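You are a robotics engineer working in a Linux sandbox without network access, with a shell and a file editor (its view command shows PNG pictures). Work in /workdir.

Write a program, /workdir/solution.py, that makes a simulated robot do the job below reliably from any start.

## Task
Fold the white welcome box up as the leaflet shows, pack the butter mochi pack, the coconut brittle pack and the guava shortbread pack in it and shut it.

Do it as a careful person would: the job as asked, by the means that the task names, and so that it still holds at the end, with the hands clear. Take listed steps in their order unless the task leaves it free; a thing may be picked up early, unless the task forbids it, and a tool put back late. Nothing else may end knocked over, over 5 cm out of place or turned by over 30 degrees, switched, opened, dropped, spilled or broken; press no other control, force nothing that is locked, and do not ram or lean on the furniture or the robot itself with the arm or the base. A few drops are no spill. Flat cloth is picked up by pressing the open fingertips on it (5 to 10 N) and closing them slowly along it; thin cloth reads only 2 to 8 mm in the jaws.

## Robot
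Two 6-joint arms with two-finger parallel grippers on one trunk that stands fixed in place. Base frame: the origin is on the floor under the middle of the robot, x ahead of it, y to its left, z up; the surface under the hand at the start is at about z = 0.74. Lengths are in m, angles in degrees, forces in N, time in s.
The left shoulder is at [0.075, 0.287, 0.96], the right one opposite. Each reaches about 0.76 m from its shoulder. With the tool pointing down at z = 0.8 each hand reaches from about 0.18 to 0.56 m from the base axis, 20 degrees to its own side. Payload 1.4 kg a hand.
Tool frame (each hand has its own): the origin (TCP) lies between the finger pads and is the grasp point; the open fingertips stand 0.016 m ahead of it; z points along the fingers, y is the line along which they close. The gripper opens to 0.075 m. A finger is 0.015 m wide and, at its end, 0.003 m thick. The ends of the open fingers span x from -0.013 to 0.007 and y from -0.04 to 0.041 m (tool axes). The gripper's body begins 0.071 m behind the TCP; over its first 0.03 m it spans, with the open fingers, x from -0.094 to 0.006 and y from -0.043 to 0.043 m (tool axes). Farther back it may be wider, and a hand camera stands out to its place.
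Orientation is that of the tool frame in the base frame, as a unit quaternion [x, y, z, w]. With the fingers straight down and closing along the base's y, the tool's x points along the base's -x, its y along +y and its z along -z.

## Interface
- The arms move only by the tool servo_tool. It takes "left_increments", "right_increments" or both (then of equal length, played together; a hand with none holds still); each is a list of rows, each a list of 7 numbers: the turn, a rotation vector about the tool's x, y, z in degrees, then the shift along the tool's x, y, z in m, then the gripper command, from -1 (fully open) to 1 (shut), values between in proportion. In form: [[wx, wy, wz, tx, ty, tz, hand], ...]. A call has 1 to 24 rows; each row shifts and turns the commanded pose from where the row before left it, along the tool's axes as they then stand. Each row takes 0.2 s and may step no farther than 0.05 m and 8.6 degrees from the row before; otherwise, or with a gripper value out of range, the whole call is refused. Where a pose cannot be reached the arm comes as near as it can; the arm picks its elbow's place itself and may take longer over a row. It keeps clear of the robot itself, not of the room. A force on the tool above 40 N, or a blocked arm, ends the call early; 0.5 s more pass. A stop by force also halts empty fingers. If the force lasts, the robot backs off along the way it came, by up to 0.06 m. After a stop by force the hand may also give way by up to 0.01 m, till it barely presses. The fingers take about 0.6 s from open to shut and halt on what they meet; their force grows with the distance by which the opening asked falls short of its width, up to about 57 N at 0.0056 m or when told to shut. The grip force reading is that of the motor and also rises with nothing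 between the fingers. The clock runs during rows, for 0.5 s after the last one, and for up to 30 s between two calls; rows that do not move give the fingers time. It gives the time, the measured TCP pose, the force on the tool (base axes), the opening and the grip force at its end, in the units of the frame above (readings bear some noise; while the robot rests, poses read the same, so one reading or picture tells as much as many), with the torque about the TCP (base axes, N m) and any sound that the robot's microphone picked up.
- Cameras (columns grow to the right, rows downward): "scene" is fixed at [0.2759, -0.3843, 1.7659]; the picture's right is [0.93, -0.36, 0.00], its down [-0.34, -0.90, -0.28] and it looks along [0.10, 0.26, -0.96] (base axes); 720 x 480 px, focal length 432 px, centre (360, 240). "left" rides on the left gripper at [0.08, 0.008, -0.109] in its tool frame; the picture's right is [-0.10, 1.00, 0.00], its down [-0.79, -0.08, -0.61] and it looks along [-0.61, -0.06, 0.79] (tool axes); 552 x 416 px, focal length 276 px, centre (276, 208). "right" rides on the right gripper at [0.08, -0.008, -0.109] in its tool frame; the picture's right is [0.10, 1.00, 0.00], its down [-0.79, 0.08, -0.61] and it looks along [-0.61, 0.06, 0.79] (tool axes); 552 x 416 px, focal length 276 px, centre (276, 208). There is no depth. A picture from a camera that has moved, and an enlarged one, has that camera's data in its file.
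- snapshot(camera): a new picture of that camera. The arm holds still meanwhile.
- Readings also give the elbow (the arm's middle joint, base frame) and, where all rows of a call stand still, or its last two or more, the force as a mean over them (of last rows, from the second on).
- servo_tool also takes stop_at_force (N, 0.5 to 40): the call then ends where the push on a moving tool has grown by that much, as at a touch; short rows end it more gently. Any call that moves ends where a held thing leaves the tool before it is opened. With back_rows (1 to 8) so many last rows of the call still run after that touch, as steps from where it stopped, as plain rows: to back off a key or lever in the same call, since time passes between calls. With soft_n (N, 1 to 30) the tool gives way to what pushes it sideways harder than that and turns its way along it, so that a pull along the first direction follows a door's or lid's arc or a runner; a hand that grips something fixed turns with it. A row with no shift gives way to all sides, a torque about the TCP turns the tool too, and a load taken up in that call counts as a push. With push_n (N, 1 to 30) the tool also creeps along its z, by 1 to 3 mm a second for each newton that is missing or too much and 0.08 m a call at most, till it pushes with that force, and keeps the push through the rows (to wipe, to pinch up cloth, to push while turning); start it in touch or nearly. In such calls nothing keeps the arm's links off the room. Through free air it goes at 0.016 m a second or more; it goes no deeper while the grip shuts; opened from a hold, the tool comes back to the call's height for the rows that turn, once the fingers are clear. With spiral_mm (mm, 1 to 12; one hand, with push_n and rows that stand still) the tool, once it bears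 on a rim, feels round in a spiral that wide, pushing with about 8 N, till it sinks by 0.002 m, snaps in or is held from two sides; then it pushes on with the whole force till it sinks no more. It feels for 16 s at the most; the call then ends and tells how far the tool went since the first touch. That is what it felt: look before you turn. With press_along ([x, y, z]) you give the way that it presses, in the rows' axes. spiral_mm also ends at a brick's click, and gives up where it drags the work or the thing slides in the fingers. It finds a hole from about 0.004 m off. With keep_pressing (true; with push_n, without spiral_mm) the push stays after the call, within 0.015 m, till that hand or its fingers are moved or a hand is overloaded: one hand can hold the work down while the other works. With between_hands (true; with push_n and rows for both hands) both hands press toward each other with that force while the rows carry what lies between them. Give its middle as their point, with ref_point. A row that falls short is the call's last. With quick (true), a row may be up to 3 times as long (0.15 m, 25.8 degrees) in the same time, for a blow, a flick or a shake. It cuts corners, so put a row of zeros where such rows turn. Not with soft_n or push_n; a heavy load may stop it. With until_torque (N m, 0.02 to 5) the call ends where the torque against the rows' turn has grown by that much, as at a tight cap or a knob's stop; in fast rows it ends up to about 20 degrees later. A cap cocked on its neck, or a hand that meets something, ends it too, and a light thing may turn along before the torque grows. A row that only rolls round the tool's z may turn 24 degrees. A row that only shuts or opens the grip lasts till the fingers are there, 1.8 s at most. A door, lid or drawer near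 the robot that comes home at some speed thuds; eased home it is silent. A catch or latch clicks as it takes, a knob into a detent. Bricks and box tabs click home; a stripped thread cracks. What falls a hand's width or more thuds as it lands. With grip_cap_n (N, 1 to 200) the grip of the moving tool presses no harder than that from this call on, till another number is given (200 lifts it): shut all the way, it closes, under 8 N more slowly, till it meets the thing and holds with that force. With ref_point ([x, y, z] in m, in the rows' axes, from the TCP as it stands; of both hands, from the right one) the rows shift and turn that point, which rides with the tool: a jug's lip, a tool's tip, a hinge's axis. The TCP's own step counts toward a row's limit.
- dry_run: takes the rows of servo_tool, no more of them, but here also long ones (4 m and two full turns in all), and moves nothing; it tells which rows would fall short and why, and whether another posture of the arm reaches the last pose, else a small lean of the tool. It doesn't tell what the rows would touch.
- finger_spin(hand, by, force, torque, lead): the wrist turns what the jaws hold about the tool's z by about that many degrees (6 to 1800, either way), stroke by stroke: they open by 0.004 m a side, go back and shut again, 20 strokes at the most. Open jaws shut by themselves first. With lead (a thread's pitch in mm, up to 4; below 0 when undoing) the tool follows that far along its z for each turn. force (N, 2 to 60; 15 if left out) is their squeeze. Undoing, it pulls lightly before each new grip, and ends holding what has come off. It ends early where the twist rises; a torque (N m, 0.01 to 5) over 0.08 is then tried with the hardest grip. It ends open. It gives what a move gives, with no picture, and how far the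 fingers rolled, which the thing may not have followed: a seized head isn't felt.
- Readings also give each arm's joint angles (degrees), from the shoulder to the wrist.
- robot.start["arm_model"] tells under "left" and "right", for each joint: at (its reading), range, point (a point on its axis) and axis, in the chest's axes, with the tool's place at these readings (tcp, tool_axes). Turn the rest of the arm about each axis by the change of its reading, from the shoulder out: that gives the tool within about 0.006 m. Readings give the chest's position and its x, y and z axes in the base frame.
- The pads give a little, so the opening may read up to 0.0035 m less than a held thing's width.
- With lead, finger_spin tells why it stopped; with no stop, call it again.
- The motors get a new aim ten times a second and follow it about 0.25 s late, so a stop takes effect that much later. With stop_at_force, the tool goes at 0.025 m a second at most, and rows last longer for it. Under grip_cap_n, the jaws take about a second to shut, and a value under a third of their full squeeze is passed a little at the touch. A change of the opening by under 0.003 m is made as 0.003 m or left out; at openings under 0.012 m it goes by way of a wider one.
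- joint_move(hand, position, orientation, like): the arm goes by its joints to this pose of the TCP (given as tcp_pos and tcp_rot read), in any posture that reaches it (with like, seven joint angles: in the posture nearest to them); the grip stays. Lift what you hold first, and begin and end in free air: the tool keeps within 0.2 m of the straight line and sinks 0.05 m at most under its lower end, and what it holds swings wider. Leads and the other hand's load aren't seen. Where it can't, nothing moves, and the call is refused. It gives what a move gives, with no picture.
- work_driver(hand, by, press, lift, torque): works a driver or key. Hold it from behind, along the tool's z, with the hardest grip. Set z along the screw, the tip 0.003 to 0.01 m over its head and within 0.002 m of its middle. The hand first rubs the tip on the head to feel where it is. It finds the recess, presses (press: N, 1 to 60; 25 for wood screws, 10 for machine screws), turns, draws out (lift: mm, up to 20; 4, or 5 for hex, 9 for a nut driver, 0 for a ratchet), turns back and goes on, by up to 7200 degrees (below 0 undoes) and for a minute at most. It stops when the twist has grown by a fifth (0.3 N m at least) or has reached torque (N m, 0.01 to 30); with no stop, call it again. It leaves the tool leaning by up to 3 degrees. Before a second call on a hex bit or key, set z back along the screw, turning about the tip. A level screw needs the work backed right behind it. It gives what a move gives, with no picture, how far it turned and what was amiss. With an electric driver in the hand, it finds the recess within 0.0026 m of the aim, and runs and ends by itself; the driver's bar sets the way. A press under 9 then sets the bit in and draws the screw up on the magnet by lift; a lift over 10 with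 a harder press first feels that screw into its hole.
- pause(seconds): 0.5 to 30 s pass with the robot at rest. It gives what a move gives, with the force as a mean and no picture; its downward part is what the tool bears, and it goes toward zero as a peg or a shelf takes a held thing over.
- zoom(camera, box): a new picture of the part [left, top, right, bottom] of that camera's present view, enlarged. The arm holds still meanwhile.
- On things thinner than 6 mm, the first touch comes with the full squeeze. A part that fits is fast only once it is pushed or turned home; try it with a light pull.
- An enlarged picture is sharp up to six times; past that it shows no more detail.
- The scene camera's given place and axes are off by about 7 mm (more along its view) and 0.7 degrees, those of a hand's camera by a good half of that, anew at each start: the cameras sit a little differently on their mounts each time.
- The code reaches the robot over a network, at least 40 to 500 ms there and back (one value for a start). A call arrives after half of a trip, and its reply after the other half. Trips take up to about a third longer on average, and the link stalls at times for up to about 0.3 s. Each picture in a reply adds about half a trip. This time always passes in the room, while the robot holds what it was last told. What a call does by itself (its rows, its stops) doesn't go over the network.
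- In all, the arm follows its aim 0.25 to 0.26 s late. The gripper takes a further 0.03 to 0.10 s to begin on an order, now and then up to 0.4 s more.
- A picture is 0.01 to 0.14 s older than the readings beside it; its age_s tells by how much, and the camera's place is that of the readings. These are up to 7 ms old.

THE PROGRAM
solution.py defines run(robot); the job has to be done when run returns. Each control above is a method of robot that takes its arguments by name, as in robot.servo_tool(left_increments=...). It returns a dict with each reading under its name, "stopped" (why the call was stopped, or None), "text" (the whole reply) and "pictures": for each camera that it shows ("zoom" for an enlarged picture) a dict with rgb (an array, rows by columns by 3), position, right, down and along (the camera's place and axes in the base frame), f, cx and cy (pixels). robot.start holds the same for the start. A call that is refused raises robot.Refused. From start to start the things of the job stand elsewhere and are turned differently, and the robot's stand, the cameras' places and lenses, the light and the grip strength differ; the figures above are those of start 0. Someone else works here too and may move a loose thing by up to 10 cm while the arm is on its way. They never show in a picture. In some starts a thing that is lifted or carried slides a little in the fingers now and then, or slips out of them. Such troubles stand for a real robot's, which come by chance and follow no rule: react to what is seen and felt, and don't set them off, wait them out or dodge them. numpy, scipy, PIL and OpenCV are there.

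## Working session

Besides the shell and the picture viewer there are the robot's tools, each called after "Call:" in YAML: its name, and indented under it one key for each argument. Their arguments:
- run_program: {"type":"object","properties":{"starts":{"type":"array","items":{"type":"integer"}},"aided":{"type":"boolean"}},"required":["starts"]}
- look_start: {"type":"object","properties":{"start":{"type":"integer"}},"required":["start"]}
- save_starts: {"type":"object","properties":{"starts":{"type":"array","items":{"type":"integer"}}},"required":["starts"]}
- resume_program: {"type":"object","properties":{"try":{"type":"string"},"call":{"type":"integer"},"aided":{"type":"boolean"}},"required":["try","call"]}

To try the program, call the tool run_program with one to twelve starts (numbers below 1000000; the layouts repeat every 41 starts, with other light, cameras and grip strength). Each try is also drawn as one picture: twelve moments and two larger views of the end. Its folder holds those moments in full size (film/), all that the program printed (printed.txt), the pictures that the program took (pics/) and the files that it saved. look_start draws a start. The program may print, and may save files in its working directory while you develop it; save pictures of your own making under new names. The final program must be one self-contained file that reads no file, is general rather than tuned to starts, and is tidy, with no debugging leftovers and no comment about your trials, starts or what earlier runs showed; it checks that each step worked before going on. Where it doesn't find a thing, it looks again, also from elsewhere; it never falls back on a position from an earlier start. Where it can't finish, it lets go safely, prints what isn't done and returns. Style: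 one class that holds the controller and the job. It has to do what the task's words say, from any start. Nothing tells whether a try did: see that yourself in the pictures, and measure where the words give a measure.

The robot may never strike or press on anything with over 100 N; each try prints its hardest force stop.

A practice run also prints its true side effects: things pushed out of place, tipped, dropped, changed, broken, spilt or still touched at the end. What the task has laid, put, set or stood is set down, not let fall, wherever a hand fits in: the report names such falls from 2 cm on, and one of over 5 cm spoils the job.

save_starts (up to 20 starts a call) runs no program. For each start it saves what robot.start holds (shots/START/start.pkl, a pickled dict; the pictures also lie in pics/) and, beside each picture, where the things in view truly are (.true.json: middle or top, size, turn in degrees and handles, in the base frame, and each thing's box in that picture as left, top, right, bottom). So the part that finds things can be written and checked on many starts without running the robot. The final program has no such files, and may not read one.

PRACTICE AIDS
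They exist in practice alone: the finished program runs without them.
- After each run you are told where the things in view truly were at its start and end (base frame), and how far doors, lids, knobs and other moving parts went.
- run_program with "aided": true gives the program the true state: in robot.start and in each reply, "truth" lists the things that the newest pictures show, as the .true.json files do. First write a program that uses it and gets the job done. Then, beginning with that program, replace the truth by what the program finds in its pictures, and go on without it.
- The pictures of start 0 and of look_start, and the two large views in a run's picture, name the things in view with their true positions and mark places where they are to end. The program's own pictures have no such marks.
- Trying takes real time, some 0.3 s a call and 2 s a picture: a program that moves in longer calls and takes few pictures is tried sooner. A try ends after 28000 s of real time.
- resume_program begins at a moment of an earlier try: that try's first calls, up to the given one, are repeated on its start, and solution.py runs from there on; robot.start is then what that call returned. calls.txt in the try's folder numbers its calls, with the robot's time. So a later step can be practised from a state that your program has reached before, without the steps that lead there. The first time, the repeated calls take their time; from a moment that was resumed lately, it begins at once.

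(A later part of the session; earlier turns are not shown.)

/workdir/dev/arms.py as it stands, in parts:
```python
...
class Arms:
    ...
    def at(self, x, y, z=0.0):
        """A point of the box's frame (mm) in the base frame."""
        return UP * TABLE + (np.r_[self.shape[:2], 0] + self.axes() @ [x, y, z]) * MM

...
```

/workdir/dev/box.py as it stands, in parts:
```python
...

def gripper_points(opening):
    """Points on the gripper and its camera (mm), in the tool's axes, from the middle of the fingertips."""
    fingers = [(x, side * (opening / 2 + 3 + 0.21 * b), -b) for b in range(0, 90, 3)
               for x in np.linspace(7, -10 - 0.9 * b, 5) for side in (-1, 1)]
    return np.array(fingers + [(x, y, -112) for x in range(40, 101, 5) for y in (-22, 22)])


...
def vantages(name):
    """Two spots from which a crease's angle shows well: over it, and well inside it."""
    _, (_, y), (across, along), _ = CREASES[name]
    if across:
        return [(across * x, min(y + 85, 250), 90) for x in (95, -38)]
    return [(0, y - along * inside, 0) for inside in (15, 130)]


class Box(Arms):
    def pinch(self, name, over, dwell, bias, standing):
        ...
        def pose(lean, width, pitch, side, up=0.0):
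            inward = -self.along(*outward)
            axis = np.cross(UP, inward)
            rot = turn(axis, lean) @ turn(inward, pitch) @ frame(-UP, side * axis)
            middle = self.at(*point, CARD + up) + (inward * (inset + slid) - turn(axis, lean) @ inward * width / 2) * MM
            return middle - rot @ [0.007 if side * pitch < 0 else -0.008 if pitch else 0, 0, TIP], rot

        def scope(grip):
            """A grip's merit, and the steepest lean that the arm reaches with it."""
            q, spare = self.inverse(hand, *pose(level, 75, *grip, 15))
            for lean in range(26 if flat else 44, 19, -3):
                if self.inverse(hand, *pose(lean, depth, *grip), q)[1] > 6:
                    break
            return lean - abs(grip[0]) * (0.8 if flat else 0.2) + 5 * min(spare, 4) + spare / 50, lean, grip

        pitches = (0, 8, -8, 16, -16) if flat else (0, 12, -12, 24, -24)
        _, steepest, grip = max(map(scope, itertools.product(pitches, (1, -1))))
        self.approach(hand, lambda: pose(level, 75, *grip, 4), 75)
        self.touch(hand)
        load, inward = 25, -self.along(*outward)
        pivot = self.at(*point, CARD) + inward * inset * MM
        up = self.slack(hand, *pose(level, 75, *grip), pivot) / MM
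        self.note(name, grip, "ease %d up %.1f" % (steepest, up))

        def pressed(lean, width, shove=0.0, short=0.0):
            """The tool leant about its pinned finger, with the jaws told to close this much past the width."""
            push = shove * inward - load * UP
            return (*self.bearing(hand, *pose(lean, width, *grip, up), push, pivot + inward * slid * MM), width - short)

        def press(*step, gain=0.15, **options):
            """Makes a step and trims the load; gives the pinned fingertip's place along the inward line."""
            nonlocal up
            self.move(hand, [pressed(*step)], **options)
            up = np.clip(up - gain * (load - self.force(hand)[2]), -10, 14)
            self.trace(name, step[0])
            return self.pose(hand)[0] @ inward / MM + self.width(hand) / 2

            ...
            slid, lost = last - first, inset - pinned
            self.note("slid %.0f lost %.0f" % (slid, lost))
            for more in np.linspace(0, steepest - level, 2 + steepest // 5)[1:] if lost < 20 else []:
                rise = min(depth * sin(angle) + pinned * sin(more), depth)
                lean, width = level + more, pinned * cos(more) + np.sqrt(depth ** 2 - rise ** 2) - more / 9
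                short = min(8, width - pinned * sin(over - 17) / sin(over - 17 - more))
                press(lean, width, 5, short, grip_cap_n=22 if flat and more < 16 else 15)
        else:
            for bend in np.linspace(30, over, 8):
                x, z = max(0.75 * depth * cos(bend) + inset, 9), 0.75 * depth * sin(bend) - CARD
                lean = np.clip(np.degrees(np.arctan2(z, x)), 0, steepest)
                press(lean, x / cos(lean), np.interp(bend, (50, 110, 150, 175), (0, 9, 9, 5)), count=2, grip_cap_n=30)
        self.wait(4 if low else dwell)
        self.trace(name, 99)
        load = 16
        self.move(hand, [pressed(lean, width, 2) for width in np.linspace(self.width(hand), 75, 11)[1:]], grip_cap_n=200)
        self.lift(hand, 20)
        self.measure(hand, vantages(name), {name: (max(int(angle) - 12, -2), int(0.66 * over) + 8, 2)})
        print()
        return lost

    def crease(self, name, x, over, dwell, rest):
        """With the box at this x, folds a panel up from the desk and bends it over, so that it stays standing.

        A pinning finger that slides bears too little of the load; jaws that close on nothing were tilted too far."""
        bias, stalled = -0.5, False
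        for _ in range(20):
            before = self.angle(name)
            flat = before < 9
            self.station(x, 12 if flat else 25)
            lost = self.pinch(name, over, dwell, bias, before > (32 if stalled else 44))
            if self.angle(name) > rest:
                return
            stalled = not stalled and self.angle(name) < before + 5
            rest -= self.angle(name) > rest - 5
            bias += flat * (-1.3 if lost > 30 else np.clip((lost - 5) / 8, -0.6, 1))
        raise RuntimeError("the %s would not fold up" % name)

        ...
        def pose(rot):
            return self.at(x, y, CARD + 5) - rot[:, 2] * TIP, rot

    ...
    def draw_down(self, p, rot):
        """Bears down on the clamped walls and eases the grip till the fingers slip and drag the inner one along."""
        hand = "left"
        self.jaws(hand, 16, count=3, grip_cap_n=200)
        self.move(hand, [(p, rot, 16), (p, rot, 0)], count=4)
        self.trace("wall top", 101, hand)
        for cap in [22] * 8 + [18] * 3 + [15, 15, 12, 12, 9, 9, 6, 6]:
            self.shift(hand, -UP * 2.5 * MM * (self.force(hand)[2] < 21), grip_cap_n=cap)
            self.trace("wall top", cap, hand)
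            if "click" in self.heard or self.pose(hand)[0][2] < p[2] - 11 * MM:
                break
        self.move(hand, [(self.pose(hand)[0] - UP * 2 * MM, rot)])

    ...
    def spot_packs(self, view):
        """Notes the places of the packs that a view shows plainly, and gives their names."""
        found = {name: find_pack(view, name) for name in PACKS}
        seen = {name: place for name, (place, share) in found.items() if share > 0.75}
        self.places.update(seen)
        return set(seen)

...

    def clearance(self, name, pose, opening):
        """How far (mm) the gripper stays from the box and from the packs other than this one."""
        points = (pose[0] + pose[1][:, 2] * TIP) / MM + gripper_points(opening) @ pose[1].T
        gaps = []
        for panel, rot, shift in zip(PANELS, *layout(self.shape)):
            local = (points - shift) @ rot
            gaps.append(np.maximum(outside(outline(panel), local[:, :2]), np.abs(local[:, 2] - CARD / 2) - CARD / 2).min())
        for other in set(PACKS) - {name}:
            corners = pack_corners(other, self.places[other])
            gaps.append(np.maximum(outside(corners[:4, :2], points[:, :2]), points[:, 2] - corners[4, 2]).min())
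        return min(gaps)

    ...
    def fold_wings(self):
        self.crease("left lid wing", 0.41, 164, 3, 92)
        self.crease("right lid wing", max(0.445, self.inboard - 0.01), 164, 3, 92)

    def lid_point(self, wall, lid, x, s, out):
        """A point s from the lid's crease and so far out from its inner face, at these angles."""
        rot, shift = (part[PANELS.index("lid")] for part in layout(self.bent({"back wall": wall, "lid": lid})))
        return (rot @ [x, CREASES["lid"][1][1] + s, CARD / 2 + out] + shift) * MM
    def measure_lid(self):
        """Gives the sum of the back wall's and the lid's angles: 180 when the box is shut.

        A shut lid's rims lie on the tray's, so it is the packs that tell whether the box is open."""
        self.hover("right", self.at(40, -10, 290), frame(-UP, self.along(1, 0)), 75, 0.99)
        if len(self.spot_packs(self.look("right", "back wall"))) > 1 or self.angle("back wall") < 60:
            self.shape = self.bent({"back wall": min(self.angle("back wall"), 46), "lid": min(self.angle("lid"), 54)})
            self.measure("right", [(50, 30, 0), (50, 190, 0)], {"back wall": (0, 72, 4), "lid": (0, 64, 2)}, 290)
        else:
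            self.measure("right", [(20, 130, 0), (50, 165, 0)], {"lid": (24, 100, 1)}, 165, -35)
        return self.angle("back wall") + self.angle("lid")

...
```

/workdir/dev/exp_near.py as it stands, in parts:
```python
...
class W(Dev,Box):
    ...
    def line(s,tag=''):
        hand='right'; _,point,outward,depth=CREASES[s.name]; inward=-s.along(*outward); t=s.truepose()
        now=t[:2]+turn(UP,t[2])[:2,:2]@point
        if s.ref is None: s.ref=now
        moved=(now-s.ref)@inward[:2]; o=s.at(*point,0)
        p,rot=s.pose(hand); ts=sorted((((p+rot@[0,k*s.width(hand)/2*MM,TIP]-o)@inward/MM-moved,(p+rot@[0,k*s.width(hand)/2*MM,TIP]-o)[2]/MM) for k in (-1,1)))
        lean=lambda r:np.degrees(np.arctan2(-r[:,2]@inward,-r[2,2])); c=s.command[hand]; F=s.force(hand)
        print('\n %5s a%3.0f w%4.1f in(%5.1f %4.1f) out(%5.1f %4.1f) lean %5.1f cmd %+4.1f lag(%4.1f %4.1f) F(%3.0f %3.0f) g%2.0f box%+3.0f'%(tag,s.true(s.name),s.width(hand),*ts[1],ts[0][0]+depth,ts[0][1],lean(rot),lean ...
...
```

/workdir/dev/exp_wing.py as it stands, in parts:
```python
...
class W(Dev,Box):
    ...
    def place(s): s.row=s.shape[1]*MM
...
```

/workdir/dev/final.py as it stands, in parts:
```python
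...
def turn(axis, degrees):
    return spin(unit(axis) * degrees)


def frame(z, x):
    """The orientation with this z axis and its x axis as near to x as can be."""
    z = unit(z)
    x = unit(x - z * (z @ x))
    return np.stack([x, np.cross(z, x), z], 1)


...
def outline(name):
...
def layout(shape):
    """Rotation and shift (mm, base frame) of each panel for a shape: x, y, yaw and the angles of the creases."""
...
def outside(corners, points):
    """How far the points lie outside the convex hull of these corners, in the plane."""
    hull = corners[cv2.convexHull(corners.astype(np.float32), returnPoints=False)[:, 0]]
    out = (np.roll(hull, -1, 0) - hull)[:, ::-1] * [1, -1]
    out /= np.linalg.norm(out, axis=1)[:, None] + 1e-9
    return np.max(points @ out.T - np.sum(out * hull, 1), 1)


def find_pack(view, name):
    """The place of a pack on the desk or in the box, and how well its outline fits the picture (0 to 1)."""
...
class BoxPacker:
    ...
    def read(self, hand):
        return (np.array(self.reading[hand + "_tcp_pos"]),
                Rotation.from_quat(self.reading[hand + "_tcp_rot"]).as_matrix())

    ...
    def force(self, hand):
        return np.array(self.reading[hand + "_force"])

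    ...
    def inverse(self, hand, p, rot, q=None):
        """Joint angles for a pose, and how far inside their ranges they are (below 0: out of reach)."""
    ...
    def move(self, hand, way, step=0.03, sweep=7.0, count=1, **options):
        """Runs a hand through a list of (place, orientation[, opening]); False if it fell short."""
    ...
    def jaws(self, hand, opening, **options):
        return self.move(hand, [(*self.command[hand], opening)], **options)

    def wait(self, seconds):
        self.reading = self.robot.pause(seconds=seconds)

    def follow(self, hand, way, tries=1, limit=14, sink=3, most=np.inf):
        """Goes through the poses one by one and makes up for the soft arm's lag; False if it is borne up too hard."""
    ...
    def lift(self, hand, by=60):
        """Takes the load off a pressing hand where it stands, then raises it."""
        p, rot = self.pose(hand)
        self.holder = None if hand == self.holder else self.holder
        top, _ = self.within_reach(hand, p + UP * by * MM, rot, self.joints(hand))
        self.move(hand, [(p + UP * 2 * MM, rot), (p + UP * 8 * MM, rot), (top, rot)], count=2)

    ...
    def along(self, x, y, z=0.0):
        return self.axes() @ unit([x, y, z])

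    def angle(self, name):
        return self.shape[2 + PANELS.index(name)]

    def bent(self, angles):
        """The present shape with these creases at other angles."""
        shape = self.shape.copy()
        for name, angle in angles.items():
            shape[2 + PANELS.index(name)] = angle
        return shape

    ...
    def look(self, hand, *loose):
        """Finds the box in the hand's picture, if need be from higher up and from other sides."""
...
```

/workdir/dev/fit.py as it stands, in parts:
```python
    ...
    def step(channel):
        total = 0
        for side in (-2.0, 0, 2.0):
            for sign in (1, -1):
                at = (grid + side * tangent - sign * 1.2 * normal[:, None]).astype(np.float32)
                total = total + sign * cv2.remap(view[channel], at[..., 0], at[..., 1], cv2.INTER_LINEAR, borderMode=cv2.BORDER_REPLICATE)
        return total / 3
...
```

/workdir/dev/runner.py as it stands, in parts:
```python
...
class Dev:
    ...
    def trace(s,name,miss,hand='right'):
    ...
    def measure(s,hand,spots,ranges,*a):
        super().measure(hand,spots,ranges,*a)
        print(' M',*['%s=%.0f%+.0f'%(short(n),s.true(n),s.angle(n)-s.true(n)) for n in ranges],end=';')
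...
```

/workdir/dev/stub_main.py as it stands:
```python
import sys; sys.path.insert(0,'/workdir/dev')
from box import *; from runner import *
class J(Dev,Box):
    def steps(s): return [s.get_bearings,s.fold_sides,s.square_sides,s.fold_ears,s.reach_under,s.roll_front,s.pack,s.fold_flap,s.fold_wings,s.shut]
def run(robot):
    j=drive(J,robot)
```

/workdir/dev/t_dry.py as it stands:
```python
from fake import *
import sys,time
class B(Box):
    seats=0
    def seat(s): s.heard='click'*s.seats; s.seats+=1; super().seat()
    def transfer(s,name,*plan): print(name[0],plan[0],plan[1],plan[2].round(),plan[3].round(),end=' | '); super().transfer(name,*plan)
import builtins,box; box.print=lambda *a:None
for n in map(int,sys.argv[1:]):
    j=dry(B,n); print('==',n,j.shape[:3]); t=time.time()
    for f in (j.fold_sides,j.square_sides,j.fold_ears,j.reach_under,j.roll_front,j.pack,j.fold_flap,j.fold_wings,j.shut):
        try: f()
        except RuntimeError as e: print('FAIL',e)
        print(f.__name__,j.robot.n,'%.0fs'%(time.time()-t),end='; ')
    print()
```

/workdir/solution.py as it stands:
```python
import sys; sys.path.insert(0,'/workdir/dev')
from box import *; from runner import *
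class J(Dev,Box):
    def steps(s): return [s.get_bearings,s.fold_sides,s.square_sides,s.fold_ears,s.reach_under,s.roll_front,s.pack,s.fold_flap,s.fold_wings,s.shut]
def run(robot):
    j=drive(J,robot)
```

```bash
cd /workdir/dev; cp box.py box_v11.py; python - <<'E'
s=open('box.py').read()
def rep(a,b,n=1):
    global s
    assert s.count(a)==n,(a,s.count(a))
    s=s.replace(a,b)
rep('''            for lean in range(26 if flat else 44, 19, -3):
                if self.inverse(hand, *pose(lean, depth, *grip), q)[1] > 6:
                    break
''','''            for lean in range(26 if flat else 38 if low else 44, 19, -3):
                leant = pose(lean, depth, *grip)
                if self.inverse(hand, *leant, q)[1] > 6 and ("wing" not in name or self.spacing("lid flap", leant, depth) > 3):
                    break
''')
rep('''        load, inward = 25, -self.along(*outward)
''','''        load, inward, whole = 25, -self.along(*outward), True
''')
rep('''            """Makes a step and trims the load; gives the pinned fingertip's place along the inward line."""
            nonlocal up
            self.move(hand, [pressed(*step)], **options)
            up = np.clip(up - gain * (load - self.force(hand)[2]), -10, 14)
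            self.trace(name, step[0])
''','''            """Makes a step, unless one was stopped, and trims the load; gives the pinned fingertip's inward place."""
            nonlocal up, whole
            if whole:
                whole = self.move(hand, [pressed(*step)], **options)
                up = np.clip(up - gain * (load - self.force(hand)[2]), -10, 14)
                self.trace(name, step[0])
''')
rep('''            for bend in np.linspace(30, over, 8):''','''            for bend in np.linspace(30, over, int(over / 11)):''')
rep('''                press(lean, x / cos(lean), np.interp(bend, (50, 110, 150, 175), (0, 9, 9, 5)), count=2, grip_cap_n=30)
        self.wait(4 if low else dwell)
        self.trace(name, 99)
        load = 16
        self.move(hand, [pressed(lean, width, 2) for width in np.linspace(self.width(hand), 75, 11)[1:]], grip_cap_n=200)
        self.lift(hand, 20)
        self.measure(hand, vantages(name), {name: (max(int(angle) - 12, -2), int(0.66 * over) + 8, 2)})
''','''                shove = np.interp(bend, (50, 110, 150, 175), (0, 9, 9, 5))
                press(lean, x / cos(lean), shove, gain=0.22, count=2, grip_cap_n=30)
        if whole:
            self.wait(4 if low else dwell)
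            self.trace(name, 99)
            load = 16
            widths = np.linspace(self.width(hand), 75, 11)[1:]
            self.move(hand, [pressed(lean, width, 2) for width in widths], grip_cap_n=200)
        self.unpin(hand)
        most = 0.66 * over + 8 if whole else 0.55 * over
        self.measure(hand, vantages(name), {name: (max(int(angle) - 12, -2), int(most), 2)})
''')
rep('''    def crease(self, name, x, over, dwell, rest):''','''    def unpin(self, hand):
        """Eases a leaning hand off the card and opens it away from its lower finger, then raises it."""
        (p, rot), first = self.pose(hand), self.width(hand)
        if first < 70:
            across = rot[:, 1] * np.sign(rot[2, 1])
            self.move(hand, [(p + (3 * UP + across * (width - first) / 2) * MM, rot, width)
                             for width in np.linspace(first, 75, 8)], grip_cap_n=200)
        self.lift(hand, 20)

    def crease(self, name, x, over, dwell, rest):''')
rep('''    def clearance(self, name, pose, opening):
        """How far (mm) the gripper stays from the box and from the packs other than this one."""
        points = (pose[0] + pose[1][:, 2] * TIP) / MM + gripper_points(opening) @ pose[1].T
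        gaps = []
        for panel, rot, shift in zip(PANELS, *layout(self.shape)):
            local = (points - shift) @ rot
            gaps.append(np.maximum(outside(outline(panel), local[:, :2]), np.abs(local[:, 2] - CARD / 2) - CARD / 2).min())
        for other''','''    def spacing(self, panels, points):
        """How far (mm) these points stay from these panels."""
        gaps = []
        for panel, rot, shift in zip(PANELS, *layout(self.shape)):
            if panel in panels:
                local = (points - shift) @ rot
                gaps.append(np.maximum(outside(outline(panel), local[:, :2]), np.abs(local[:, 2] - CARD / 2) - CARD / 2))
        return np.min(gaps)

    def clearance(self, name, pose, opening):
        """How far (mm) the gripper stays from the box and from the packs other than this one."""
        points = gripper_points(pose, opening)
        gaps = [self.spacing(PANELS, points)]
        for other''')
rep('''                leant = pose(lean, depth, *grip)
                if self.inverse(hand, *leant, q)[1] > 6 and ("wing" not in name or self.spacing("lid flap", leant, depth) > 3):
                    break
''','''                leant = pose(lean, depth, *grip)
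                brushes = "wing" in name and self.spacing(["lid flap"], gripper_points(leant, depth)) < 3
                if self.inverse(hand, *leant, q)[1] > 6 and not brushes:
                    break
''')
rep('''def gripper_points(opening):
    """Points on the gripper and its camera (mm), in the tool's axes, from the middle of the fingertips."""''','''def gripper_points(pose, opening):
    """Points (mm) on the gripper and its camera at this pose."""''')
rep('''    return np.array(fingers + [(x, y, -112) for x in range(40, 101, 5) for y in (-22, 22)])''','''    camera = [(x, y, -112) for x in range(40, 101, 5) for y in (-22, 22)]
    return (pose[0] + pose[1][:, 2] * TIP) / MM + np.array(fingers + camera) @ pose[1].T''')
rep('''        self.crease("right lid wing", max(0.445, self.inboard - 0.01), 164, 3, 92)
''','''        self.crease("right lid wing", max(0.445, self.inboard - 0.01), 164, 3, 92)
        self.measure("right", vantages("lid flap"), {"lid flap": (10, 84, 2)})
        if self.angle("lid flap") < 50:
            self.crease("lid flap", 0.43, 115, 4, 56)
''')
rep('''        if len(self.spot_packs(self.look("right", "back wall"))) > 1 or self.angle("back wall") < 60:
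''','''        view = self.look("right", "back wall")
        shares = [share for place, share in (find_pack(view, name) for name in PACKS)
                  if share and np.linalg.norm(place[:2] - self.shape[:2]) < 100]
        if sum(shares) > 1.5 or self.angle("back wall") < 60:
''')
open('box.py','w').write(s)
E
cat > t_brush.py <<'E'
from box import *
import itertools
class B(Box):
    def __init__(s): s.shape=np.r_[440,-100,180,np.zeros(len(CREASES))]; s.shape=s.bent({'lid flap':70})
b=B()
for name in('left lid wing','right lid wing'):
  _,point,outward,depth=CREASES[name]
  for inset in (27,47):
    for pitch,side in itertools.product((0,12,-12,24,-24),(1,-1)):
        r=[]
        for lean in (20,26,32,38,44):
            inward=-b.along(*outward); axis=np.cross(UP,inward)
            rot = turn(axis, lean) @ turn(inward, pitch) @ frame(-UP, side * axis)
            middle = b.at(*point, CARD) + (inward * inset - turn(axis, lean) @ inward * depth / 2) * MM
            p=middle - rot @ [0.007 if side * pitch < 0 else -0.008 if pitch else 0, 0, TIP]
            r.append(b.spacing(['lid flap'],gripper_points((p,rot),depth)))
        print(name,inset,pitch,side,np.round(r))
E
python t_brush.py
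```

```text
left lid wing 27 0 1 [54. 50. 46. 40. 34.]
left lid wing 27 0 -1 [27. 24. 21. 17. 14.]
left lid wing 27 12 1 [66. 61. 57. 52. 44.]
left lid wing 27 12 -1 [43. 40. 37. 34. 31.]
left lid wing 27 -12 1 [44. 40. 36. 31. 25.]
left lid wing 27 -12 -1 [14. 11.  9.  4.  2.]
left lid wing 27 24 1 [70. 70. 69. 69. 67.]
left lid wing 27 24 -1 [68. 66. 63. 60. 57.]
left lid wing 27 -24 1 [33. 30. 27. 23. 17.]
left lid wing 27 -24 -1 [-0. -1. -1. -0. -1.]
left lid wing 47 0 1 [54. 50. 46. 40. 34.]
left lid wing 47 0 -1 [27. 24. 21. 17. 14.]
left lid wing 47 12 1 [66. 61. 57. 52. 44.]
left lid wing 47 12 -1 [43. 40. 37. 34. 31.]
left lid wing 47 -12 1 [44. 40. 36. 31. 25.]
left lid wing 47 -12 -1 [14. 11.  9.  4.  2.]
left lid wing 47 24 1 [70. 70. 69. 69. 67.]
left lid wing 47 24 -1 [68. 66. 63. 60. 57.]
left lid wing 47 -24 1 [33. 30. 27. 23. 17.]
left lid wing 47 -24 -1 [-0. -1. -1. -0. -1.]
right lid wing 27 0 1 [27. 24. 21. 17. 14.]
right lid wing 27 0 -1 [54. 50. 46. 40. 34.]
right lid wing 27 12 1 [14. 11.  9.  4.  2.]
right lid wing 27 12 -1 [44. 40. 36. 31. 25.]
right lid wing 27 -12 1 [43. 40. 37. 34. 31.]
right lid wing 27 -12 -1 [66. 61. 57. 52. 44.]
right lid wing 27 24 1 [-0. -1. -1. -0. -1.]
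right lid wing 27 24 -1 [33. 30. 27. 23. 17.]
right lid wing 27 -24 1 [68. 66. 63. 60. 57.]
right lid wing 27 -24 -1 [70. 70. 69. 69. 67.]
right lid wing 47 0 1 [27. 24. 21. 17. 14.]
right lid wing 47 0 -1 [54. 50. 46. 40. 34.]
right lid wing 47 12 1 [14. 11.  9.  4.  2.]
right lid wing 47 12 -1 [44. 40. 36. 31. 25.]
right lid wing 47 -12 1 [43. 40. 37. 34. 31.]
right lid wing 47 -12 -1 [66. 61. 57. 52. 44.]
right lid wing 47 24 1 [-0. -1. -1. -0. -1.]
right lid wing 47 24 -1 [33. 30. 27. 23. 17.]
right lid wing 47 -24 1 [68. 66. 63. 60. 57.]
right lid wing 47 -24 -1 [70. 70. 69. 69. 67.]
```

```bash
cd /workdir/dev; sed -i 's/gripper_points(leant, depth)) < 3/gripper_points(leant, depth)) < 12/' box.py; timeout 900 python t_dry.py 3 2>&1 | tail -5; cd ..; sed -n '/== reach_under/,$p' runs/119_start104/log.txt | cut -c1-2600 | head -12
```

```text
                                         ~~~~~~~~~^^^^^^^^^^^^
  File "/workdir/dev/eyes.py", line 362, in find_pack
    chroma = np.log(view["rgb"][..., ::2] / view["rgb"][..., 1:2])
                    ~~~~^^^^^^^
KeyError: 'rgb'
== reach_under [699] t1072 [0.435, -0.181] -179.0  fw=38 lbe=91 lfe=87 ls=85 rbe=89 rfe=86 rs=90
 Lr83(-23,-8,-1);   T2,1,2,2,1,3,5,7,8,12; 0:90/w0/F28  Ll77(-23,-7,-1);48,2,2,90,85,87,87 d1 F1; 59,3,2,89,85,88,87 d1 F1; 72,4,3,89,85,88,87 d1 F1; 87,4,3,89,85,89,89 d2 F2; 91,16,12,89,85,90,91 d3 F4; 91,52,12,89,85,95,94 d1 F3; 91,69,12,89,86,96,97 d3 F5; 91,79,9,89,87,93,98 d10 F6; 90,96,10,90,90,90,93 d12 F6; 91,98,24,90,90,90,92 d17 F6; 90,98,44,90,90,90,91 d16 F6; 90,98,54,90,90,90,90 d14 F4; 0:89,91,70,90,90,90,90/w21/F5  >>739 left : row 1 (row 1: the arm can't take that pose from this posture; short by 0.0 m and 3.0 degrees)
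101:89,71,104,90,90,90,90/w12/F2 22:90,70,105,90,90,90,90/w12/F5 22:90,70,106,90,90,90,90/w12/F7 22:90,70,107,90,90,90,90/w11/F8 22:90,70,107,90,90,90,90/w11/F9 22:90,70,107,90,90,90,90/w11/F13 22:90,70,107,90,90,90,90/w11/F18 22:90,70,107,90,90,90,90/w11/F19 22:90,70,107,90,90,90,90/w11/F22 18:90,70,107,90,90,90,90/w11/F22 18:90,70,108,90,90,90,90/w11/F23 18:90,70,108,90,90,90,90/w11/F22 15:90,70,108,90,90,90,90/w11/F22 15:90,70,108,90,90,90,90/w11/F20 12:90,70,108,90,90,90,90/w12/F18 101:90,70,108,90,90,90,90/w11/F-1<-1,3,-1> 22:90,70,109,90,90,90,90/w11/F4 101:90,70,109,90,90,90,90/w11/F2<-1,2,1> 22:90,70,109,90,90,90,90/w11/F5 <-1,3,0> Lr48(-20,15,-2) fw=52+36 wt=54+28 iw=65+25; Lr69(-22,-16,-1) fw=52+43 wt=54+31 iw=65+27;   T2,1,1,1,2,2,5,7,10; 14:53,45,77,90,90,91,91/w0/F22 22:55,41,81,90,90,96,97/w0/F29  Lr86(-22,-9,-2);   T2,2,2,1,2,3,5,6,9; 0:90/w0/F27  Ll80(-23,-9,-2);52,50,65,90,90,88,88 d2 F0; 54,50,65,90,90,88,88 d1 F1; 74,50,65,90,90,89,89 d4 F2; 76,50,65,90,90,89,89 d1 F2; 69,55,65,90,90,88,89 d6 F2; 70,52,69,90,90,89,89 d13 F6;  >>820 stopped in row 1 (left hand): the held thing left the tool
 >>821 stopped in row 1 (left hand): the held thing left the tool
84,42,92,92,92,94,89 d14 F7; 88,58,99,92,92,90,90 d7 F1; 88,62,99,92,92,90,90 d7 F1<-1,2,-1>; 0:90,69,111,92,92,90,90/w9/F2 101:90,71,109,92,92,90,90/w9/F-4<-2,9,1> 22:90,71,109,92,92,90,90/w9/F-1 22:90,71,110,92,92,90,90/w9/F-2<0,-2,0> 22:90,71,110,92,92,90,90/w9/F1 22:90,71,109,92,92,90,90/w9/F1 22:90,71,109,92,92,90,90/w9/F7 22:90,71,110,92,92,90,90/w9/F7 22:90,71,110,92,92,90,90/w9/F9 101:90,71,109,92,92,90,90/w9/F-4<-1,2,0> 22:90,71,109,92,92,90,90/w9/F-2 22:90,71,109,92,92,90,90/w9/F-0 22:90,71,109,92,92,90,90/w9/F0 22:90,71,109,92,92,90,90/w9/F0<1,-2,0> 22:90,71,109,92,92,90,90/w9/F6 22:90,71,109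,92,92,90,90/w9/F8 22:90,71,109,92,92,90,90/w9/F9 101:90,70,110,92,92,90,90/w9/F-3<-1,2,0> 22:90,70,110,92,92,90,90/w9/F-0/x464e34 22:90,70,110,92,92,90,90/w9/F0 22:90,70,110,92,92,90,90/w9/F-1<1,-2,0> 22:90,71,110,92,92,90,90/w9/F4 22:90,70,110,92,92,90,90/w9/F6 22:90,70,110,92,92,90,90/w9/F8 <-1,9,-1> Lr62(-21,-6,0) lbe=74+14 fw=52+38 wt=40+45 iw=66+26; Lr58(-22,-7,-1) lbe=74+14 fw=52+37 wt=40+45 iw=66+26;   T3,1,3,3,3,3,5,8,7,10; 14:50,44,80,92,92,89,89/w0/F19 22:50,40,83,92,92,92,89/w0/F27  Lr88(-22,-8,-2) lbe=74+14 wt=40+13 iw=66-11;   T2,2,2,2,2,2,3,6,8,9; 0:92/w0/F24  Ll82(-23,-8,-2) lbe=74+14 wt=40+13 iw=66-11;51,40,66,92,92,88,89 d2 F0; 53,40,66,92,92,89,89 d1 F1; 72,40,66,92,92,89,89 d5 F2; 77,41,67,92,92,89,89 d2 F1; 70,48,74,92,92,89,89 d5 F2; 71,43,80,92,92,89,89 d11 F8; 76,19,105,92,92,92,89 d17 F16; 81,9,119,92,92,92,89 d22 F24;  >>915 stopped in row 1 (left hand): the held thing left the tool
 >>916 stopped in row 1 (left hand): the held thing left the tool
88,56,99,92,92,90,90 d5 F2<-1,7,0>; 0:90,64,116,92,92,90,90/w9/F2<0,-2,1> 101:90,67,113,92,92,90,90/w9/F-5<-1,7,0> 22:90,67,113,92,92,90,90/w9/F-4 22:90,67,113,92,92,90,90/w9/F-2 22:90,67,112,92,92,90,90/w9/F-2<0,-2,0> 101:90,68,112,92,92,90,90/w9/F-3<0,5,0> 22:90,68,112,92,92,90,90/w9/F-3<0,-2,0> 22:90,69,111,92,92,90,90/w9/F-2 22:90,69,111,92,92,90,90/w9/F0 22:90,69,111,92,92,90,90/w9/F0 22:90,69,111,92,92,90,90/w9/F2<1,-3,0> 101:90,69,111,92,91,90,90/w9/F-3<-1,4,0> 22:90,69,111,92,91,90,90/w9/F-1 22:90,69,111,92,91,90,90/w9/F0 22:90,70,111,92,91,90,90/w9/F0 22:90,70,110,92,91,90,90/w9/F0<1,-3,0> 22:90,70,110,92,91,90,90/w9/F1<1,-2,0> <-2,12,0> Lr61(-18,-3,-0) lbe=75+13 fw=52+40 wt=36+51 iw=69+25; Lr63(-20,-4,-3) lbe=75+13 fw=52+38 wt=36+51 iw=69+25;   T3,3,2,3,2,2,4,6,9; 14:48,41,83,92,90,89,91/w0/F21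 22:49,39,84,92,90,92,95/w0/F28 <-2,-1,0> Lr88(-22,-8,-2) lbe=75+13 wt=36+16 iw=69-14;   T2,2,3,2,1,4,6,6,7,10; 0:92/w0/F26  Ll81(-22,-8,-2) lbe=75+13 wt=36+16 iw=69-14;50,36,69,92,90,88,88 d1 F2; 50,36,69,92,90,88,88 d2 F4; 70,36,68,92,90,89,89 d6 F0; 77,39,72,92,90,89,89 d4 F1; 71,44,78,92,90,89,89 d5 F1; 71,41,81,92,90,89,89 d11 F7; 76,17,107,92,91,91,93 d17 F16; 81,6,120,92,92,92,94 d21 F23; 84,1,127,92,92,92,94 d24 F28;  >>1001 stopped in row 7 (left hand): the held thing left the tool
0:90,59,120,92,92,90,90/w9/F2<-2,2,0> 101:90,59,121,92,92,90,90/w9/F-4 22:90,59,121,92,92,90,90/w9/F-2 22:90,59,120,92,92,90,90/w9/F1 22:90,59,120,92,92,90,90/w9/F7 22:90,59,120,92,92,90,90/w9/F8 22:90,59,120,92,92,90,90/w9/F8 22:90,60,120,92,92,90,90/w9/F12 22:90,60,120,92,92,90,90/w9/F14 22:90,60,120,92,92,90,90/w9/F16 18:90,60,119,92,92,90,90/w9/F18 18:90,60,119,92,92,90,90/w9/F22 18:90,60,119,92,92,90,90/w9/F22 15:90,61,119,92,92,90,90/w10/F23 15:90,62,118,92,92,90,90/w10/F21 12:90,62,117,92,92,90,90/w10/F18 101:91,58,121,92,92,90,90/w9/F-2 22:91,58,121,92,92,90,90/w9/F1 22:91,58,121,92,92,90,90/w9/F4 22:90,59,120,92,92,90,90/w9/F6 22:90,59,120,92,92,90,90/w9/F10 22:90,59,120,92,92,90,90/w9/F12 22:90,60,120,92,92,90,90/w9/F14 22:90,60,120,92,92,90,90/w9/F16 22:90,60,120,92,92,90,90/w9/F19 18:90,60,119,92,92,90,90/w9/F20 18:90,60,119,92,92,90,90/w9/F24 18:90,61,119,92,92,90,90/w9/F23 15:90,62,118,92,92,90,90/w10/F23 15:90,62,117,92,92,90,90/w10/F23 12:90,63,117,92,92,90,90/w10/F17 101:90,60,120,92,92,90,90/w9/F-4 22:90,60,120,92,92,90,90/w9/F-1 22:90,60,120,92,92,90,90/w9/F1 22:90,60,120,92,92,90,90/w9/F4 22:90,60,120,92,92,90,90/w9/F8 22:90,60,120,92,92,90,90/w9/F10 22:90,60,120,92,92,90,90/w9/F11 22:90,60,120,92,92,90,90/w9/F15 22:90,60,119,92,92,90,90/w9/F18 18:90,60,119,92,92,90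,90/w9/F20 18:90,61,119,92,92,90,90/w9/F22 18:90,61,119,92,92,90,90/w9/F22 15:90,61,118,92,92,90,90/w10/F21 15:90,61,118,92,92,90,90/w10/F21 12:90,62,118,92,92,90,90/w10/F16  Lr61(-19,-2,-1) lbe=75+13 fw=52+37 wt=28+55 iw=74+17;   T2,4,2,3,2,2,5,8,7,8; 14:47,36,89,92,92,89,89/w0/F22 22:47,36,89,92,92,91,91/w0/F27 FAIL the front wall's tabs did not click home
```

```bash
cd /workdir; sed -n '/== fold_ears/,/== roll_front/p' runs/119_start145/log.txt | cut -c1-2600; sed -n '/== fold_ears/,/== reach_under/p' runs/119_start104/log.txt | cut -c1-1500
```

```text
== fold_ears [610] t988 [0.434, -0.178] -179.0  lbe=88 lfe=88 ls=84 rbe=90 rfe=87 rs=88
 Ll82(-24,-9,-1); Lr85(-23,-9,-2); [621] t1008 [0.431, -0.184] -179.0 tilt 12 bw=8 lbe=88 lfe=88 ls=84 rbe=90 rfe=87 rs=90
0,-0,-0,90,84,87,88 d2 F2; 0,-0,-0,90,84,87,88 d2 F4; 25,8,7,92,84,88,88 d5 F-6<2,3,-1>; 39,8,6,92,84,88,88 d2 F-2; 53,8,6,91,84,88,88 d2 F0; 67,7,6,90,84,88,88 d2 F-1<-1,-3,0>;  Ll81(-24,-9,-2); M fw=36+2;
== reach_under [637] t1035 [0.432, -0.183] 180.0  fw=36 lbe=88 lfe=88 ls=84 rbe=90 rfe=87 rs=90
 Lr82(-23,-9,-2);   T2,2,1,2,2,2,4,5,10; 0:90/w0/F24  Ll76(-24,-9,-2);49,2,2,90,84,87,88 d0 F1<-1,2,0>; 60,4,3,90,84,88,88 d1 F1; 74,4,3,90,84,89,88 d2 F1; 89,4,3,90,84,90,89 d1 F1; 91,19,12,90,84,92,92 d3 F5; 91,53,12,90,84,98,95 d1 F4; 91,70,12,90,86,98,98 d3 F5; 91,80,10,90,88,92,98 d10 F6; 90,97,12,90,90,90,94 d11 F6; 91,98,26,90,90,90,92 d16 F7; 90,98,49,90,90,90,91 d13 F4; 90,98,54,90,90,90,91 d13 F4; 0:90,70,108,90,90,90,90/w10/F6 101:90,70,110,90,90,90,90/w9/F0 22:90,70,110,90,90,90,90/w9/F0 22:90,70,110,90,90,90,90/w9/F3 22:90,71,110,90,90,90,90/w9/F6 22:90,71,110,90,90,90,90/w9/F9 22:90,71,109,90,90,90,90/w9/F11 22:90,71,109,90,90,90,90/w9/F13 22:90,71,109,90,90,90,90/w9/F15 22:90,72,108,90,90,90,90/w9/F18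 18:90,73,107,90,90,90,90/w9/F20 18:90,77,103,90,90,90,90/w9/F22 18:90,78,102,90,90,90,90/w9/F22  >>689 heard: click, click
15:90,80,100,90,90,90,90/w9/F18  Lr72(-24,-9,-2) iw=99-9;   T2,2,2,2,1,3,6,6,8,9; 14:90,93,86,90,90,90,90/w0/F18 22:90,94,86,90,90,90,90/w0/F26 
== roll_front [715] t1144 [0.431, -0.181] 180.0  fw=89 iw=86 lbe=88 lfe=90 ls=90 rbe=90 rfe=90 rs=90 wt=93
== fold_ears [672] t1027 [0.434, -0.178] -178.0  lbe=91 lfe=87 ls=85 rbe=89 rfe=86 rs=88
 Ll81(-24,-10,-2); Lr77(-22,-8,-2); [683] t1046 [0.433, -0.183] -178.0 tilt 12 bw=10 lbe=91 lfe=87 ls=85 rbe=89 rfe=86 rs=90
0,-0,-0,90,85,86,87 d1 F2; 0,-0,-0,90,85,86,87 d1 F4; 26,8,7,91,85,87,87 d4 F-6<2,2,0>; 39,8,7,92,85,88,87 d2 F-2; 54,8,6,92,85,88,87 d4 F0; 70,7,6,90,85,88,87 d3 F1;  Ll79(-23,-4,-1); M fw=38+4;
== reach_under [699] t1072 [0.435, -0.181] -179.0  fw=38 lbe=91 lfe=87 ls=85 rbe=89 rfe=86 rs=90
```

```bash
cd /workdir/dev; python - <<'E'
s=open('box.py').read()
def rep(a,b,n=1):
    global s
    assert s.count(a)==n,(a,s.count(a))
    s=s.replace(a,b)
rep('''        self.move(hand, [(p, rot, 16), (p, rot, 0)], count=4)
        self.trace("wall top", 101, hand)
''','''        self.follow(hand, [(p, rot)], tries=3, limit=0)
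        lowest = self.pose(hand)[0][2] - 11 * MM
        self.jaws(hand, 0, count=4)
        self.trace("wall top", 101, hand)
''')
rep('''self.pose(hand)[0][2] < p[2] - 11 * MM:''','''self.pose(hand)[0][2] < lowest:''')
open('box.py','w').write(s)
E
cat t_dry.py
```

```text
from fake import *
import sys,time
class B(Box):
    seats=0
    def seat(s): s.heard='click'*s.seats; s.seats+=1; super().seat()
    def transfer(s,name,*plan): print(name[0],plan[0],plan[1],plan[2].round(),plan[3].round(),end=' | '); super().transfer(name,*plan)
import builtins,box; box.print=lambda *a:None
for n in map(int,sys.argv[1:]):
    j=dry(B,n); print('==',n,j.shape[:3]); t=time.time()
    for f in (j.fold_sides,j.square_sides,j.fold_ears,j.reach_under,j.roll_front,j.pack,j.fold_flap,j.fold_wings,j.shut):
        try: f()
        except RuntimeError as e: print('FAIL',e)
        print(f.__name__,j.robot.n,'%.0fs'%(time.time()-t),end='; ')
    print()
```

```bash
cd /workdir/dev; sed -i 's/^import builtins,box; box.print=lambda \*a:None/import builtins,box; box.print=lambda *a:None; box.find_pack=lambda v,n:(None,0.0)/' t_dry.py; timeout 550 python t_dry.py 3 2>&1 | tail -5 | cut -c1-600; cp stub_main.py ../solution.py
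```

```text
== 3 [ 464. -207.  154.]
fold_sides 253 4s; square_sides 313 5s; fold_ears 392 6s; reach_under 413 7s; roll_front 546 9s; b right [0, 0, 0] [381.   3. 232.] [ 425. -212.  180.] | c left [12, 0, 0] [549. 100. 164.] [380. -97. 180.] | c right [0, 0, 0] [380. -97. 180.] [ 425. -263.  180.] | g left [24, 0, 0] [527.  26. 184.] [430. -97. 180.] | g right [0, 0, 0] [430. -97. 180.] [ 425. -306.  180.] | pack 649 16s; fold_flap 719 18s; fold_wings 916 23s; shut 1064 26s; 
```

Call:
run_program:
  starts: [268,309,350,391,224,265,306,225,266,115,116,117]
  aided: true

```text
start 268: the program ran to its end; ended at 2543 s after 1450 calls; force stops 1, the hardest at 41 N; side effects: none; picture: runs/120_start268/film.png
truly, at the start (base frame, m): white welcome box middle [0.369, -0.179, 0.741], turned 158.0 degrees; butter mochi pack middle [0.285, 0.102, 0.751], turned 82.0 degrees; white welcome box inside top [0.368, -0.18, 0.743], turned 158.0 degrees; coconut brittle pack middle [0.504, 0.176, 0.749], turned -98.0 degrees; guava shortbread pack middle [0.516, 0.092, 0.75], turned -87.0 degrees; white welcome box right side middle [0.267, -0.136, 0.741], turned to 0.0 degrees (shut 90.0, open 0.0); white welcome box back wall middle [0.325, -0.286, 0.741], turned to -0.0 degrees (shut 90.0, open 0.0); white welcome box front wall middle [0.413, -0.072, 0.741], turned to -0.0 degrees (shut 90.0, open 0.0); white welcome box left side middle [0.471, -0.221, 0.741], turned to 0.0 degrees (shut 90.0, open 0.0); white welcome box wall top middle [0.424, -0.046, 0.741], turned to -0.0 degrees (shut 90.0, open 0.0); white welcome box right back ear middle [0.223, -0.243, 0.741], turned to 0.0 degrees (shut 90.0, open 0.0); white welcome box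 right front ear middle [0.312, -0.028, 0.741], turned to -0.0 degrees (shut 90.0, open 0.0); white welcome box left back ear middle [0.427, -0.327, 0.741], turned to 0.0 degrees (shut 90.0, open 0.0); white welcome box left front ear middle [0.516, -0.112, 0.741], turned to -0.0 degrees (shut 90.0, open 0.0); white welcome box inner wall middle [0.434, -0.021, 0.741], turned to 0.0 degrees (shut 90.0, open 0.0); white welcome box lid middle [0.283, -0.388, 0.741], turned to 0.0 degrees (shut 90.0, open 0.0)
truly, at the end (base frame, m): white welcome box middle [0.445, -0.069, 0.741], turned -180.0 degrees; butter mochi pack middle [0.442, -0.028, 0.754], turned 87.0 degrees; white welcome box inside top [0.445, -0.071, 0.743], turned -180.0 degrees; coconut brittle pack middle [0.439, -0.072, 0.752], turned -93.0 degrees; guava shortbread pack middle [0.441, -0.123, 0.753], turned -92.0 degrees; white welcome box right back ear middle [0.386, -0.158, 0.766], turned to 89.4 degrees (shut 90.0, open 0.0); red syrup bottle middle [0.51, -0.615, 0.803], turned -94.0 degrees; white welcome box back wall middle [0.446, -0.162, 0.766], turned to 87.1 degrees (shut 90.0, open 0.0); white welcome box left back ear middle [0.505, -0.157, 0.765], turned to 89.4 degrees (shut 90.0, open 0.0); white welcome box right lid wing middle [0.365, -0.073, 0.776], turned to 96.5 degrees (shut 90.0, open 0.0); blue syrup bottle middle [0.51, -0.697, 0.803], turned -87.0 degrees; white welcome box right side middle [0.358, -0.07, 0.766], turned to 89.5 degrees (shut 90.0, open 0.0); white welcome box lid middle [0.445, -0.077, 0.795], turned to 89.4 degrees (shut 90.0, open 0.0)
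truly, parts that move: white welcome box right side turns from 90 (shut) to 0 (open) degrees: 0 at the start, 0 to 159.2 on the way, 89.5 at the end; white welcome box back wall turns from 90 (shut) to 0 (open) degrees: -0 at the start, -0.7 to 90.5 on the way, 87.1 at the end; white welcome box front wall turns from 90 (shut) to 0 (open) degrees: -0 at the start, -0 to 90.6 on the way, 89.4 at the end; white welcome box left side turns from 90 (shut) to 0 (open) degrees: 0 at the start, 0 to 161.8 on the way, 90.5 at the end; white welcome box wall top turns from 90 (shut) to 0 (open) degrees: -0 at the start, -0 to 98.5 on the way, 92.5 at the end; white welcome box right back ear turns from 90 (shut) to 0 (open) degrees: 0 at the start, -73.4 to 152.2 on the way, 89.4 at the end; white welcome box right front ear turns from 90 (shut) to 0 (open) degrees: -0 at the start, -73.5 to 157 on the way, 89.6 at the end; white welcome box left back ear turns from 90 (shut) to 0 (open) degrees: 0 at the start, -78.9 to 158.7 on the way, 89.4 at the end
get_bearings@51 fold_sides@398 square_sides@508 fold_ears@617 reach_under@644 roll_front@725 pack@856 fold_flap@982 fold_wings@1341 shut@1450
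 [1450] t2543 [0.445, -0.069] -180.0  bw=87 fw=89 iw=87 lbe=89 lfe=90 llw=98 ls=90 l=89 lf=89 rbe=89 rfe=90 rlw=96 rs=90 wt=92

start 309: the program ran to its end; ended at 2542 s after 1488 calls; force stops 1, the hardest at 40 N; side effects: none; picture: runs/120_start309/film.png
truly, at the start (base frame, m): white welcome box middle [0.369, -0.179, 0.741], turned 158.0 degrees; butter mochi pack middle [0.285, 0.102, 0.751], turned 82.0 degrees; white welcome box inside top [0.368, -0.18, 0.743], turned 158.0 degrees; coconut brittle pack middle [0.504, 0.176, 0.749], turned -98.0 degrees; guava shortbread pack middle [0.516, 0.092, 0.75], turned -87.0 degrees; white welcome box back wall middle [0.325, -0.286, 0.741], turned to -0.0 degrees (shut 90.0, open 0.0); white welcome box left side middle [0.471, -0.221, 0.741], turned to 0.0 degrees (shut 90.0, open 0.0); white welcome box left back ear middle [0.427, -0.327, 0.741], turned to 0.0 degrees (shut 90.0, open 0.0); white welcome box right side middle [0.267, -0.136, 0.741], turned to 0.0 degrees (shut 90.0, open 0.0); white welcome box right back ear middle [0.223, -0.243, 0.741], turned to 0.0 degrees (shut 90.0, open 0.0); white welcome box front wall middle [0.413, -0.072, 0.741], turned to -0.0 degrees (shut 90.0, open 0.0); white welcome box lid middle [0.283, -0.388, 0.741], turned to 0.0 degrees (shut 90.0, open 0.0); white welcome box left front ear middle [0.516, -0.112, 0.741], turned to -0.0 degrees (shut 90.0, open 0.0); white welcome box left lid wing middle [0.374, -0.429, 0.741], turned to 0.0 degrees (shut 90.0, open 0.0); white welcome box wall top middle [0.424, -0.046, 0.741], turned to -0.0 degrees (shut 90.0, open 0.0); white welcome box right lid wing middle [0.188, -0.352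, 0.741], turned to 0.0 degrees (shut 90.0, open 0.0)
truly, at the end (base frame, m): white welcome box middle [0.447, -0.07, 0.741], turned -180.0 degrees; butter mochi pack middle [0.443, -0.025, 0.754], turned 89.0 degrees; white welcome box inside top [0.447, -0.071, 0.743], turned -180.0 degrees; coconut brittle pack middle [0.443, -0.072, 0.752], turned -90.0 degrees; guava shortbread pack middle [0.44, -0.121, 0.753], turned -90.0 degrees; white welcome box right back ear middle [0.388, -0.158, 0.766], turned to 89.5 degrees (shut 90.0, open 0.0); red syrup bottle middle [0.51, -0.615, 0.803], turned -94.0 degrees; white welcome box back wall middle [0.448, -0.162, 0.766], turned to 88.7 degrees (shut 90.0, open 0.0); white welcome box left back ear middle [0.507, -0.158, 0.765], turned to 89.5 degrees (shut 90.0, open 0.0); white welcome box right lid wing middle [0.367, -0.074, 0.768], turned to 96.4 degrees (shut 90.0, open 0.0); white welcome box right side middle [0.36, -0.07, 0.766], turned to 89.5 degrees (shut 90.0, open 0.0); white welcome box lid middle [0.447, -0.076, 0.787], turned to 92.8 degrees (shut 90.0, open 0.0)
truly, parts that move: white welcome box back wall turns from 90 (shut) to 0 (open) degrees: -0 at the start, -0.4 to 90.6 on the way, 88.7 at the end; white welcome box left side turns from 90 (shut) to 0 (open) degrees: 0 at the start, 0 to 162 on the way, 90.5 at the end; white welcome box left back ear turns from 90 (shut) to 0 (open) degrees: 0 at the start, -78.9 to 158.8 on the way, 89.5 at the end; white welcome box right side turns from 90 (shut) to 0 (open) degrees: 0 at the start, 0 to 160.1 on the way, 89.5 at the end; white welcome box right back ear turns from 90 (shut) to 0 (open) degrees: 0 at the start, -76 to 153.8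 on the way, 89.5 at the end; white welcome box front wall turns from 90 (shut) to 0 (open) degrees: -0 at the start, -0 to 90.8 on the way, 89.4 at the end; white welcome box lid turns from 90 (shut) to 0 (open) degrees: 0 at the start, -1.8 to 92.8 on the way, 92.8 at the end; white welcome box left front ear turns from 90 (shut) to 0 (open) degrees: -0 at the start, -78.9 to 163.5 on the way, 89.6 at the end
get_bearings@53 fold_sides@399 square_sides@507 fold_ears@615 reach_under@642 roll_front@722 pack@855 fold_flap@980 fold_wings@1378 shut@1488
 [1488] t2542 [0.447, -0.07] -180.0  bw=89 fw=89 iw=87 lbe=90 lfe=90 llw=99 ls=90 l=93 lf=87 rbe=90 rfe=90 rlw=96 rs=90 wt=92

start 350: the program ran to its end; ended at 2679 s after 1477 calls; force stops 1, the hardest at 40 N; side effects: none; picture: runs/120_start350/film.png
truly, at the start (base frame, m): white welcome box middle [0.369, -0.179, 0.741], turned 158.0 degrees; butter mochi pack middle [0.285, 0.102, 0.751], turned 82.0 degrees; white welcome box inside top [0.368, -0.18, 0.743], turned 158.0 degrees; coconut brittle pack middle [0.504, 0.176, 0.749], turned -98.0 degrees; guava shortbread pack middle [0.516, 0.092, 0.75], turned -87.0 degrees; white welcome box right side middle [0.267, -0.136, 0.741], turned to 0.0 degrees (shut 90.0, open 0.0); white welcome box front wall middle [0.413, -0.072, 0.741], turned to -0.0 degrees (shut 90.0, open 0.0); white welcome box left side middle [0.471, -0.221, 0.741], turned to 0.0 degrees (shut 90.0, open 0.0); white welcome box back wall middle [0.325, -0.286, 0.741], turned to -0.0 degrees (shut 90.0, open 0.0); white welcome box wall top middle [0.424, -0.046, 0.741], turned to -0.0 degrees (shut 90.0, open 0.0); white welcome box right front ear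 middle [0.312, -0.028, 0.741], turned to -0.0 degrees (shut 90.0, open 0.0); white welcome box inner wall middle [0.434, -0.021, 0.741], turned to 0.0 degrees (shut 90.0, open 0.0); white welcome box left front ear middle [0.516, -0.112, 0.741], turned to -0.0 degrees (shut 90.0, open 0.0); white welcome box right back ear middle [0.223, -0.243, 0.741], turned to 0.0 degrees (shut 90.0, open 0.0); white welcome box left back ear middle [0.427, -0.327, 0.741], turned to 0.0 degrees (shut 90.0, open 0.0); white welcome box lid middle [0.283, -0.388, 0.741], turned to 0.0 degrees (shut 90.0, open 0.0)
truly, at the end (base frame, m): white welcome box middle [0.451, -0.074, 0.741], turned -179.0 degrees; butter mochi pack middle [0.445, -0.028, 0.754], turned 91.0 degrees; coconut brittle pack middle [0.446, -0.073, 0.752], turned -88.0 degrees; guava shortbread pack middle [0.444, -0.125, 0.753], turned -89.0 degrees; white welcome box right back ear middle [0.393, -0.164, 0.766], turned to 89.4 degrees (shut 90.0, open 0.0); red syrup bottle middle [0.51, -0.615, 0.803], turned -94.0 degrees; white welcome box back wall middle [0.452, -0.167, 0.766], turned to 88.0 degrees (shut 90.0, open 0.0); white welcome box left back ear middle [0.511, -0.162, 0.765], turned to 89.5 degrees (shut 90.0, open 0.0); blue syrup bottle middle [0.51, -0.697, 0.803], turned -87.0 degrees; white welcome box right lid wing middle [0.371, -0.08, 0.768], turned to 96.4 degrees (shut 90.0, open 0.0); white welcome box right side middle [0.364, -0.076, 0.766], turned to 89.5 degrees (shut 90.0, open 0.0); white welcome box lid middle [0.451, -0.081, 0.787], turned to 94.0 degrees (shut 90.0, open 0.0)
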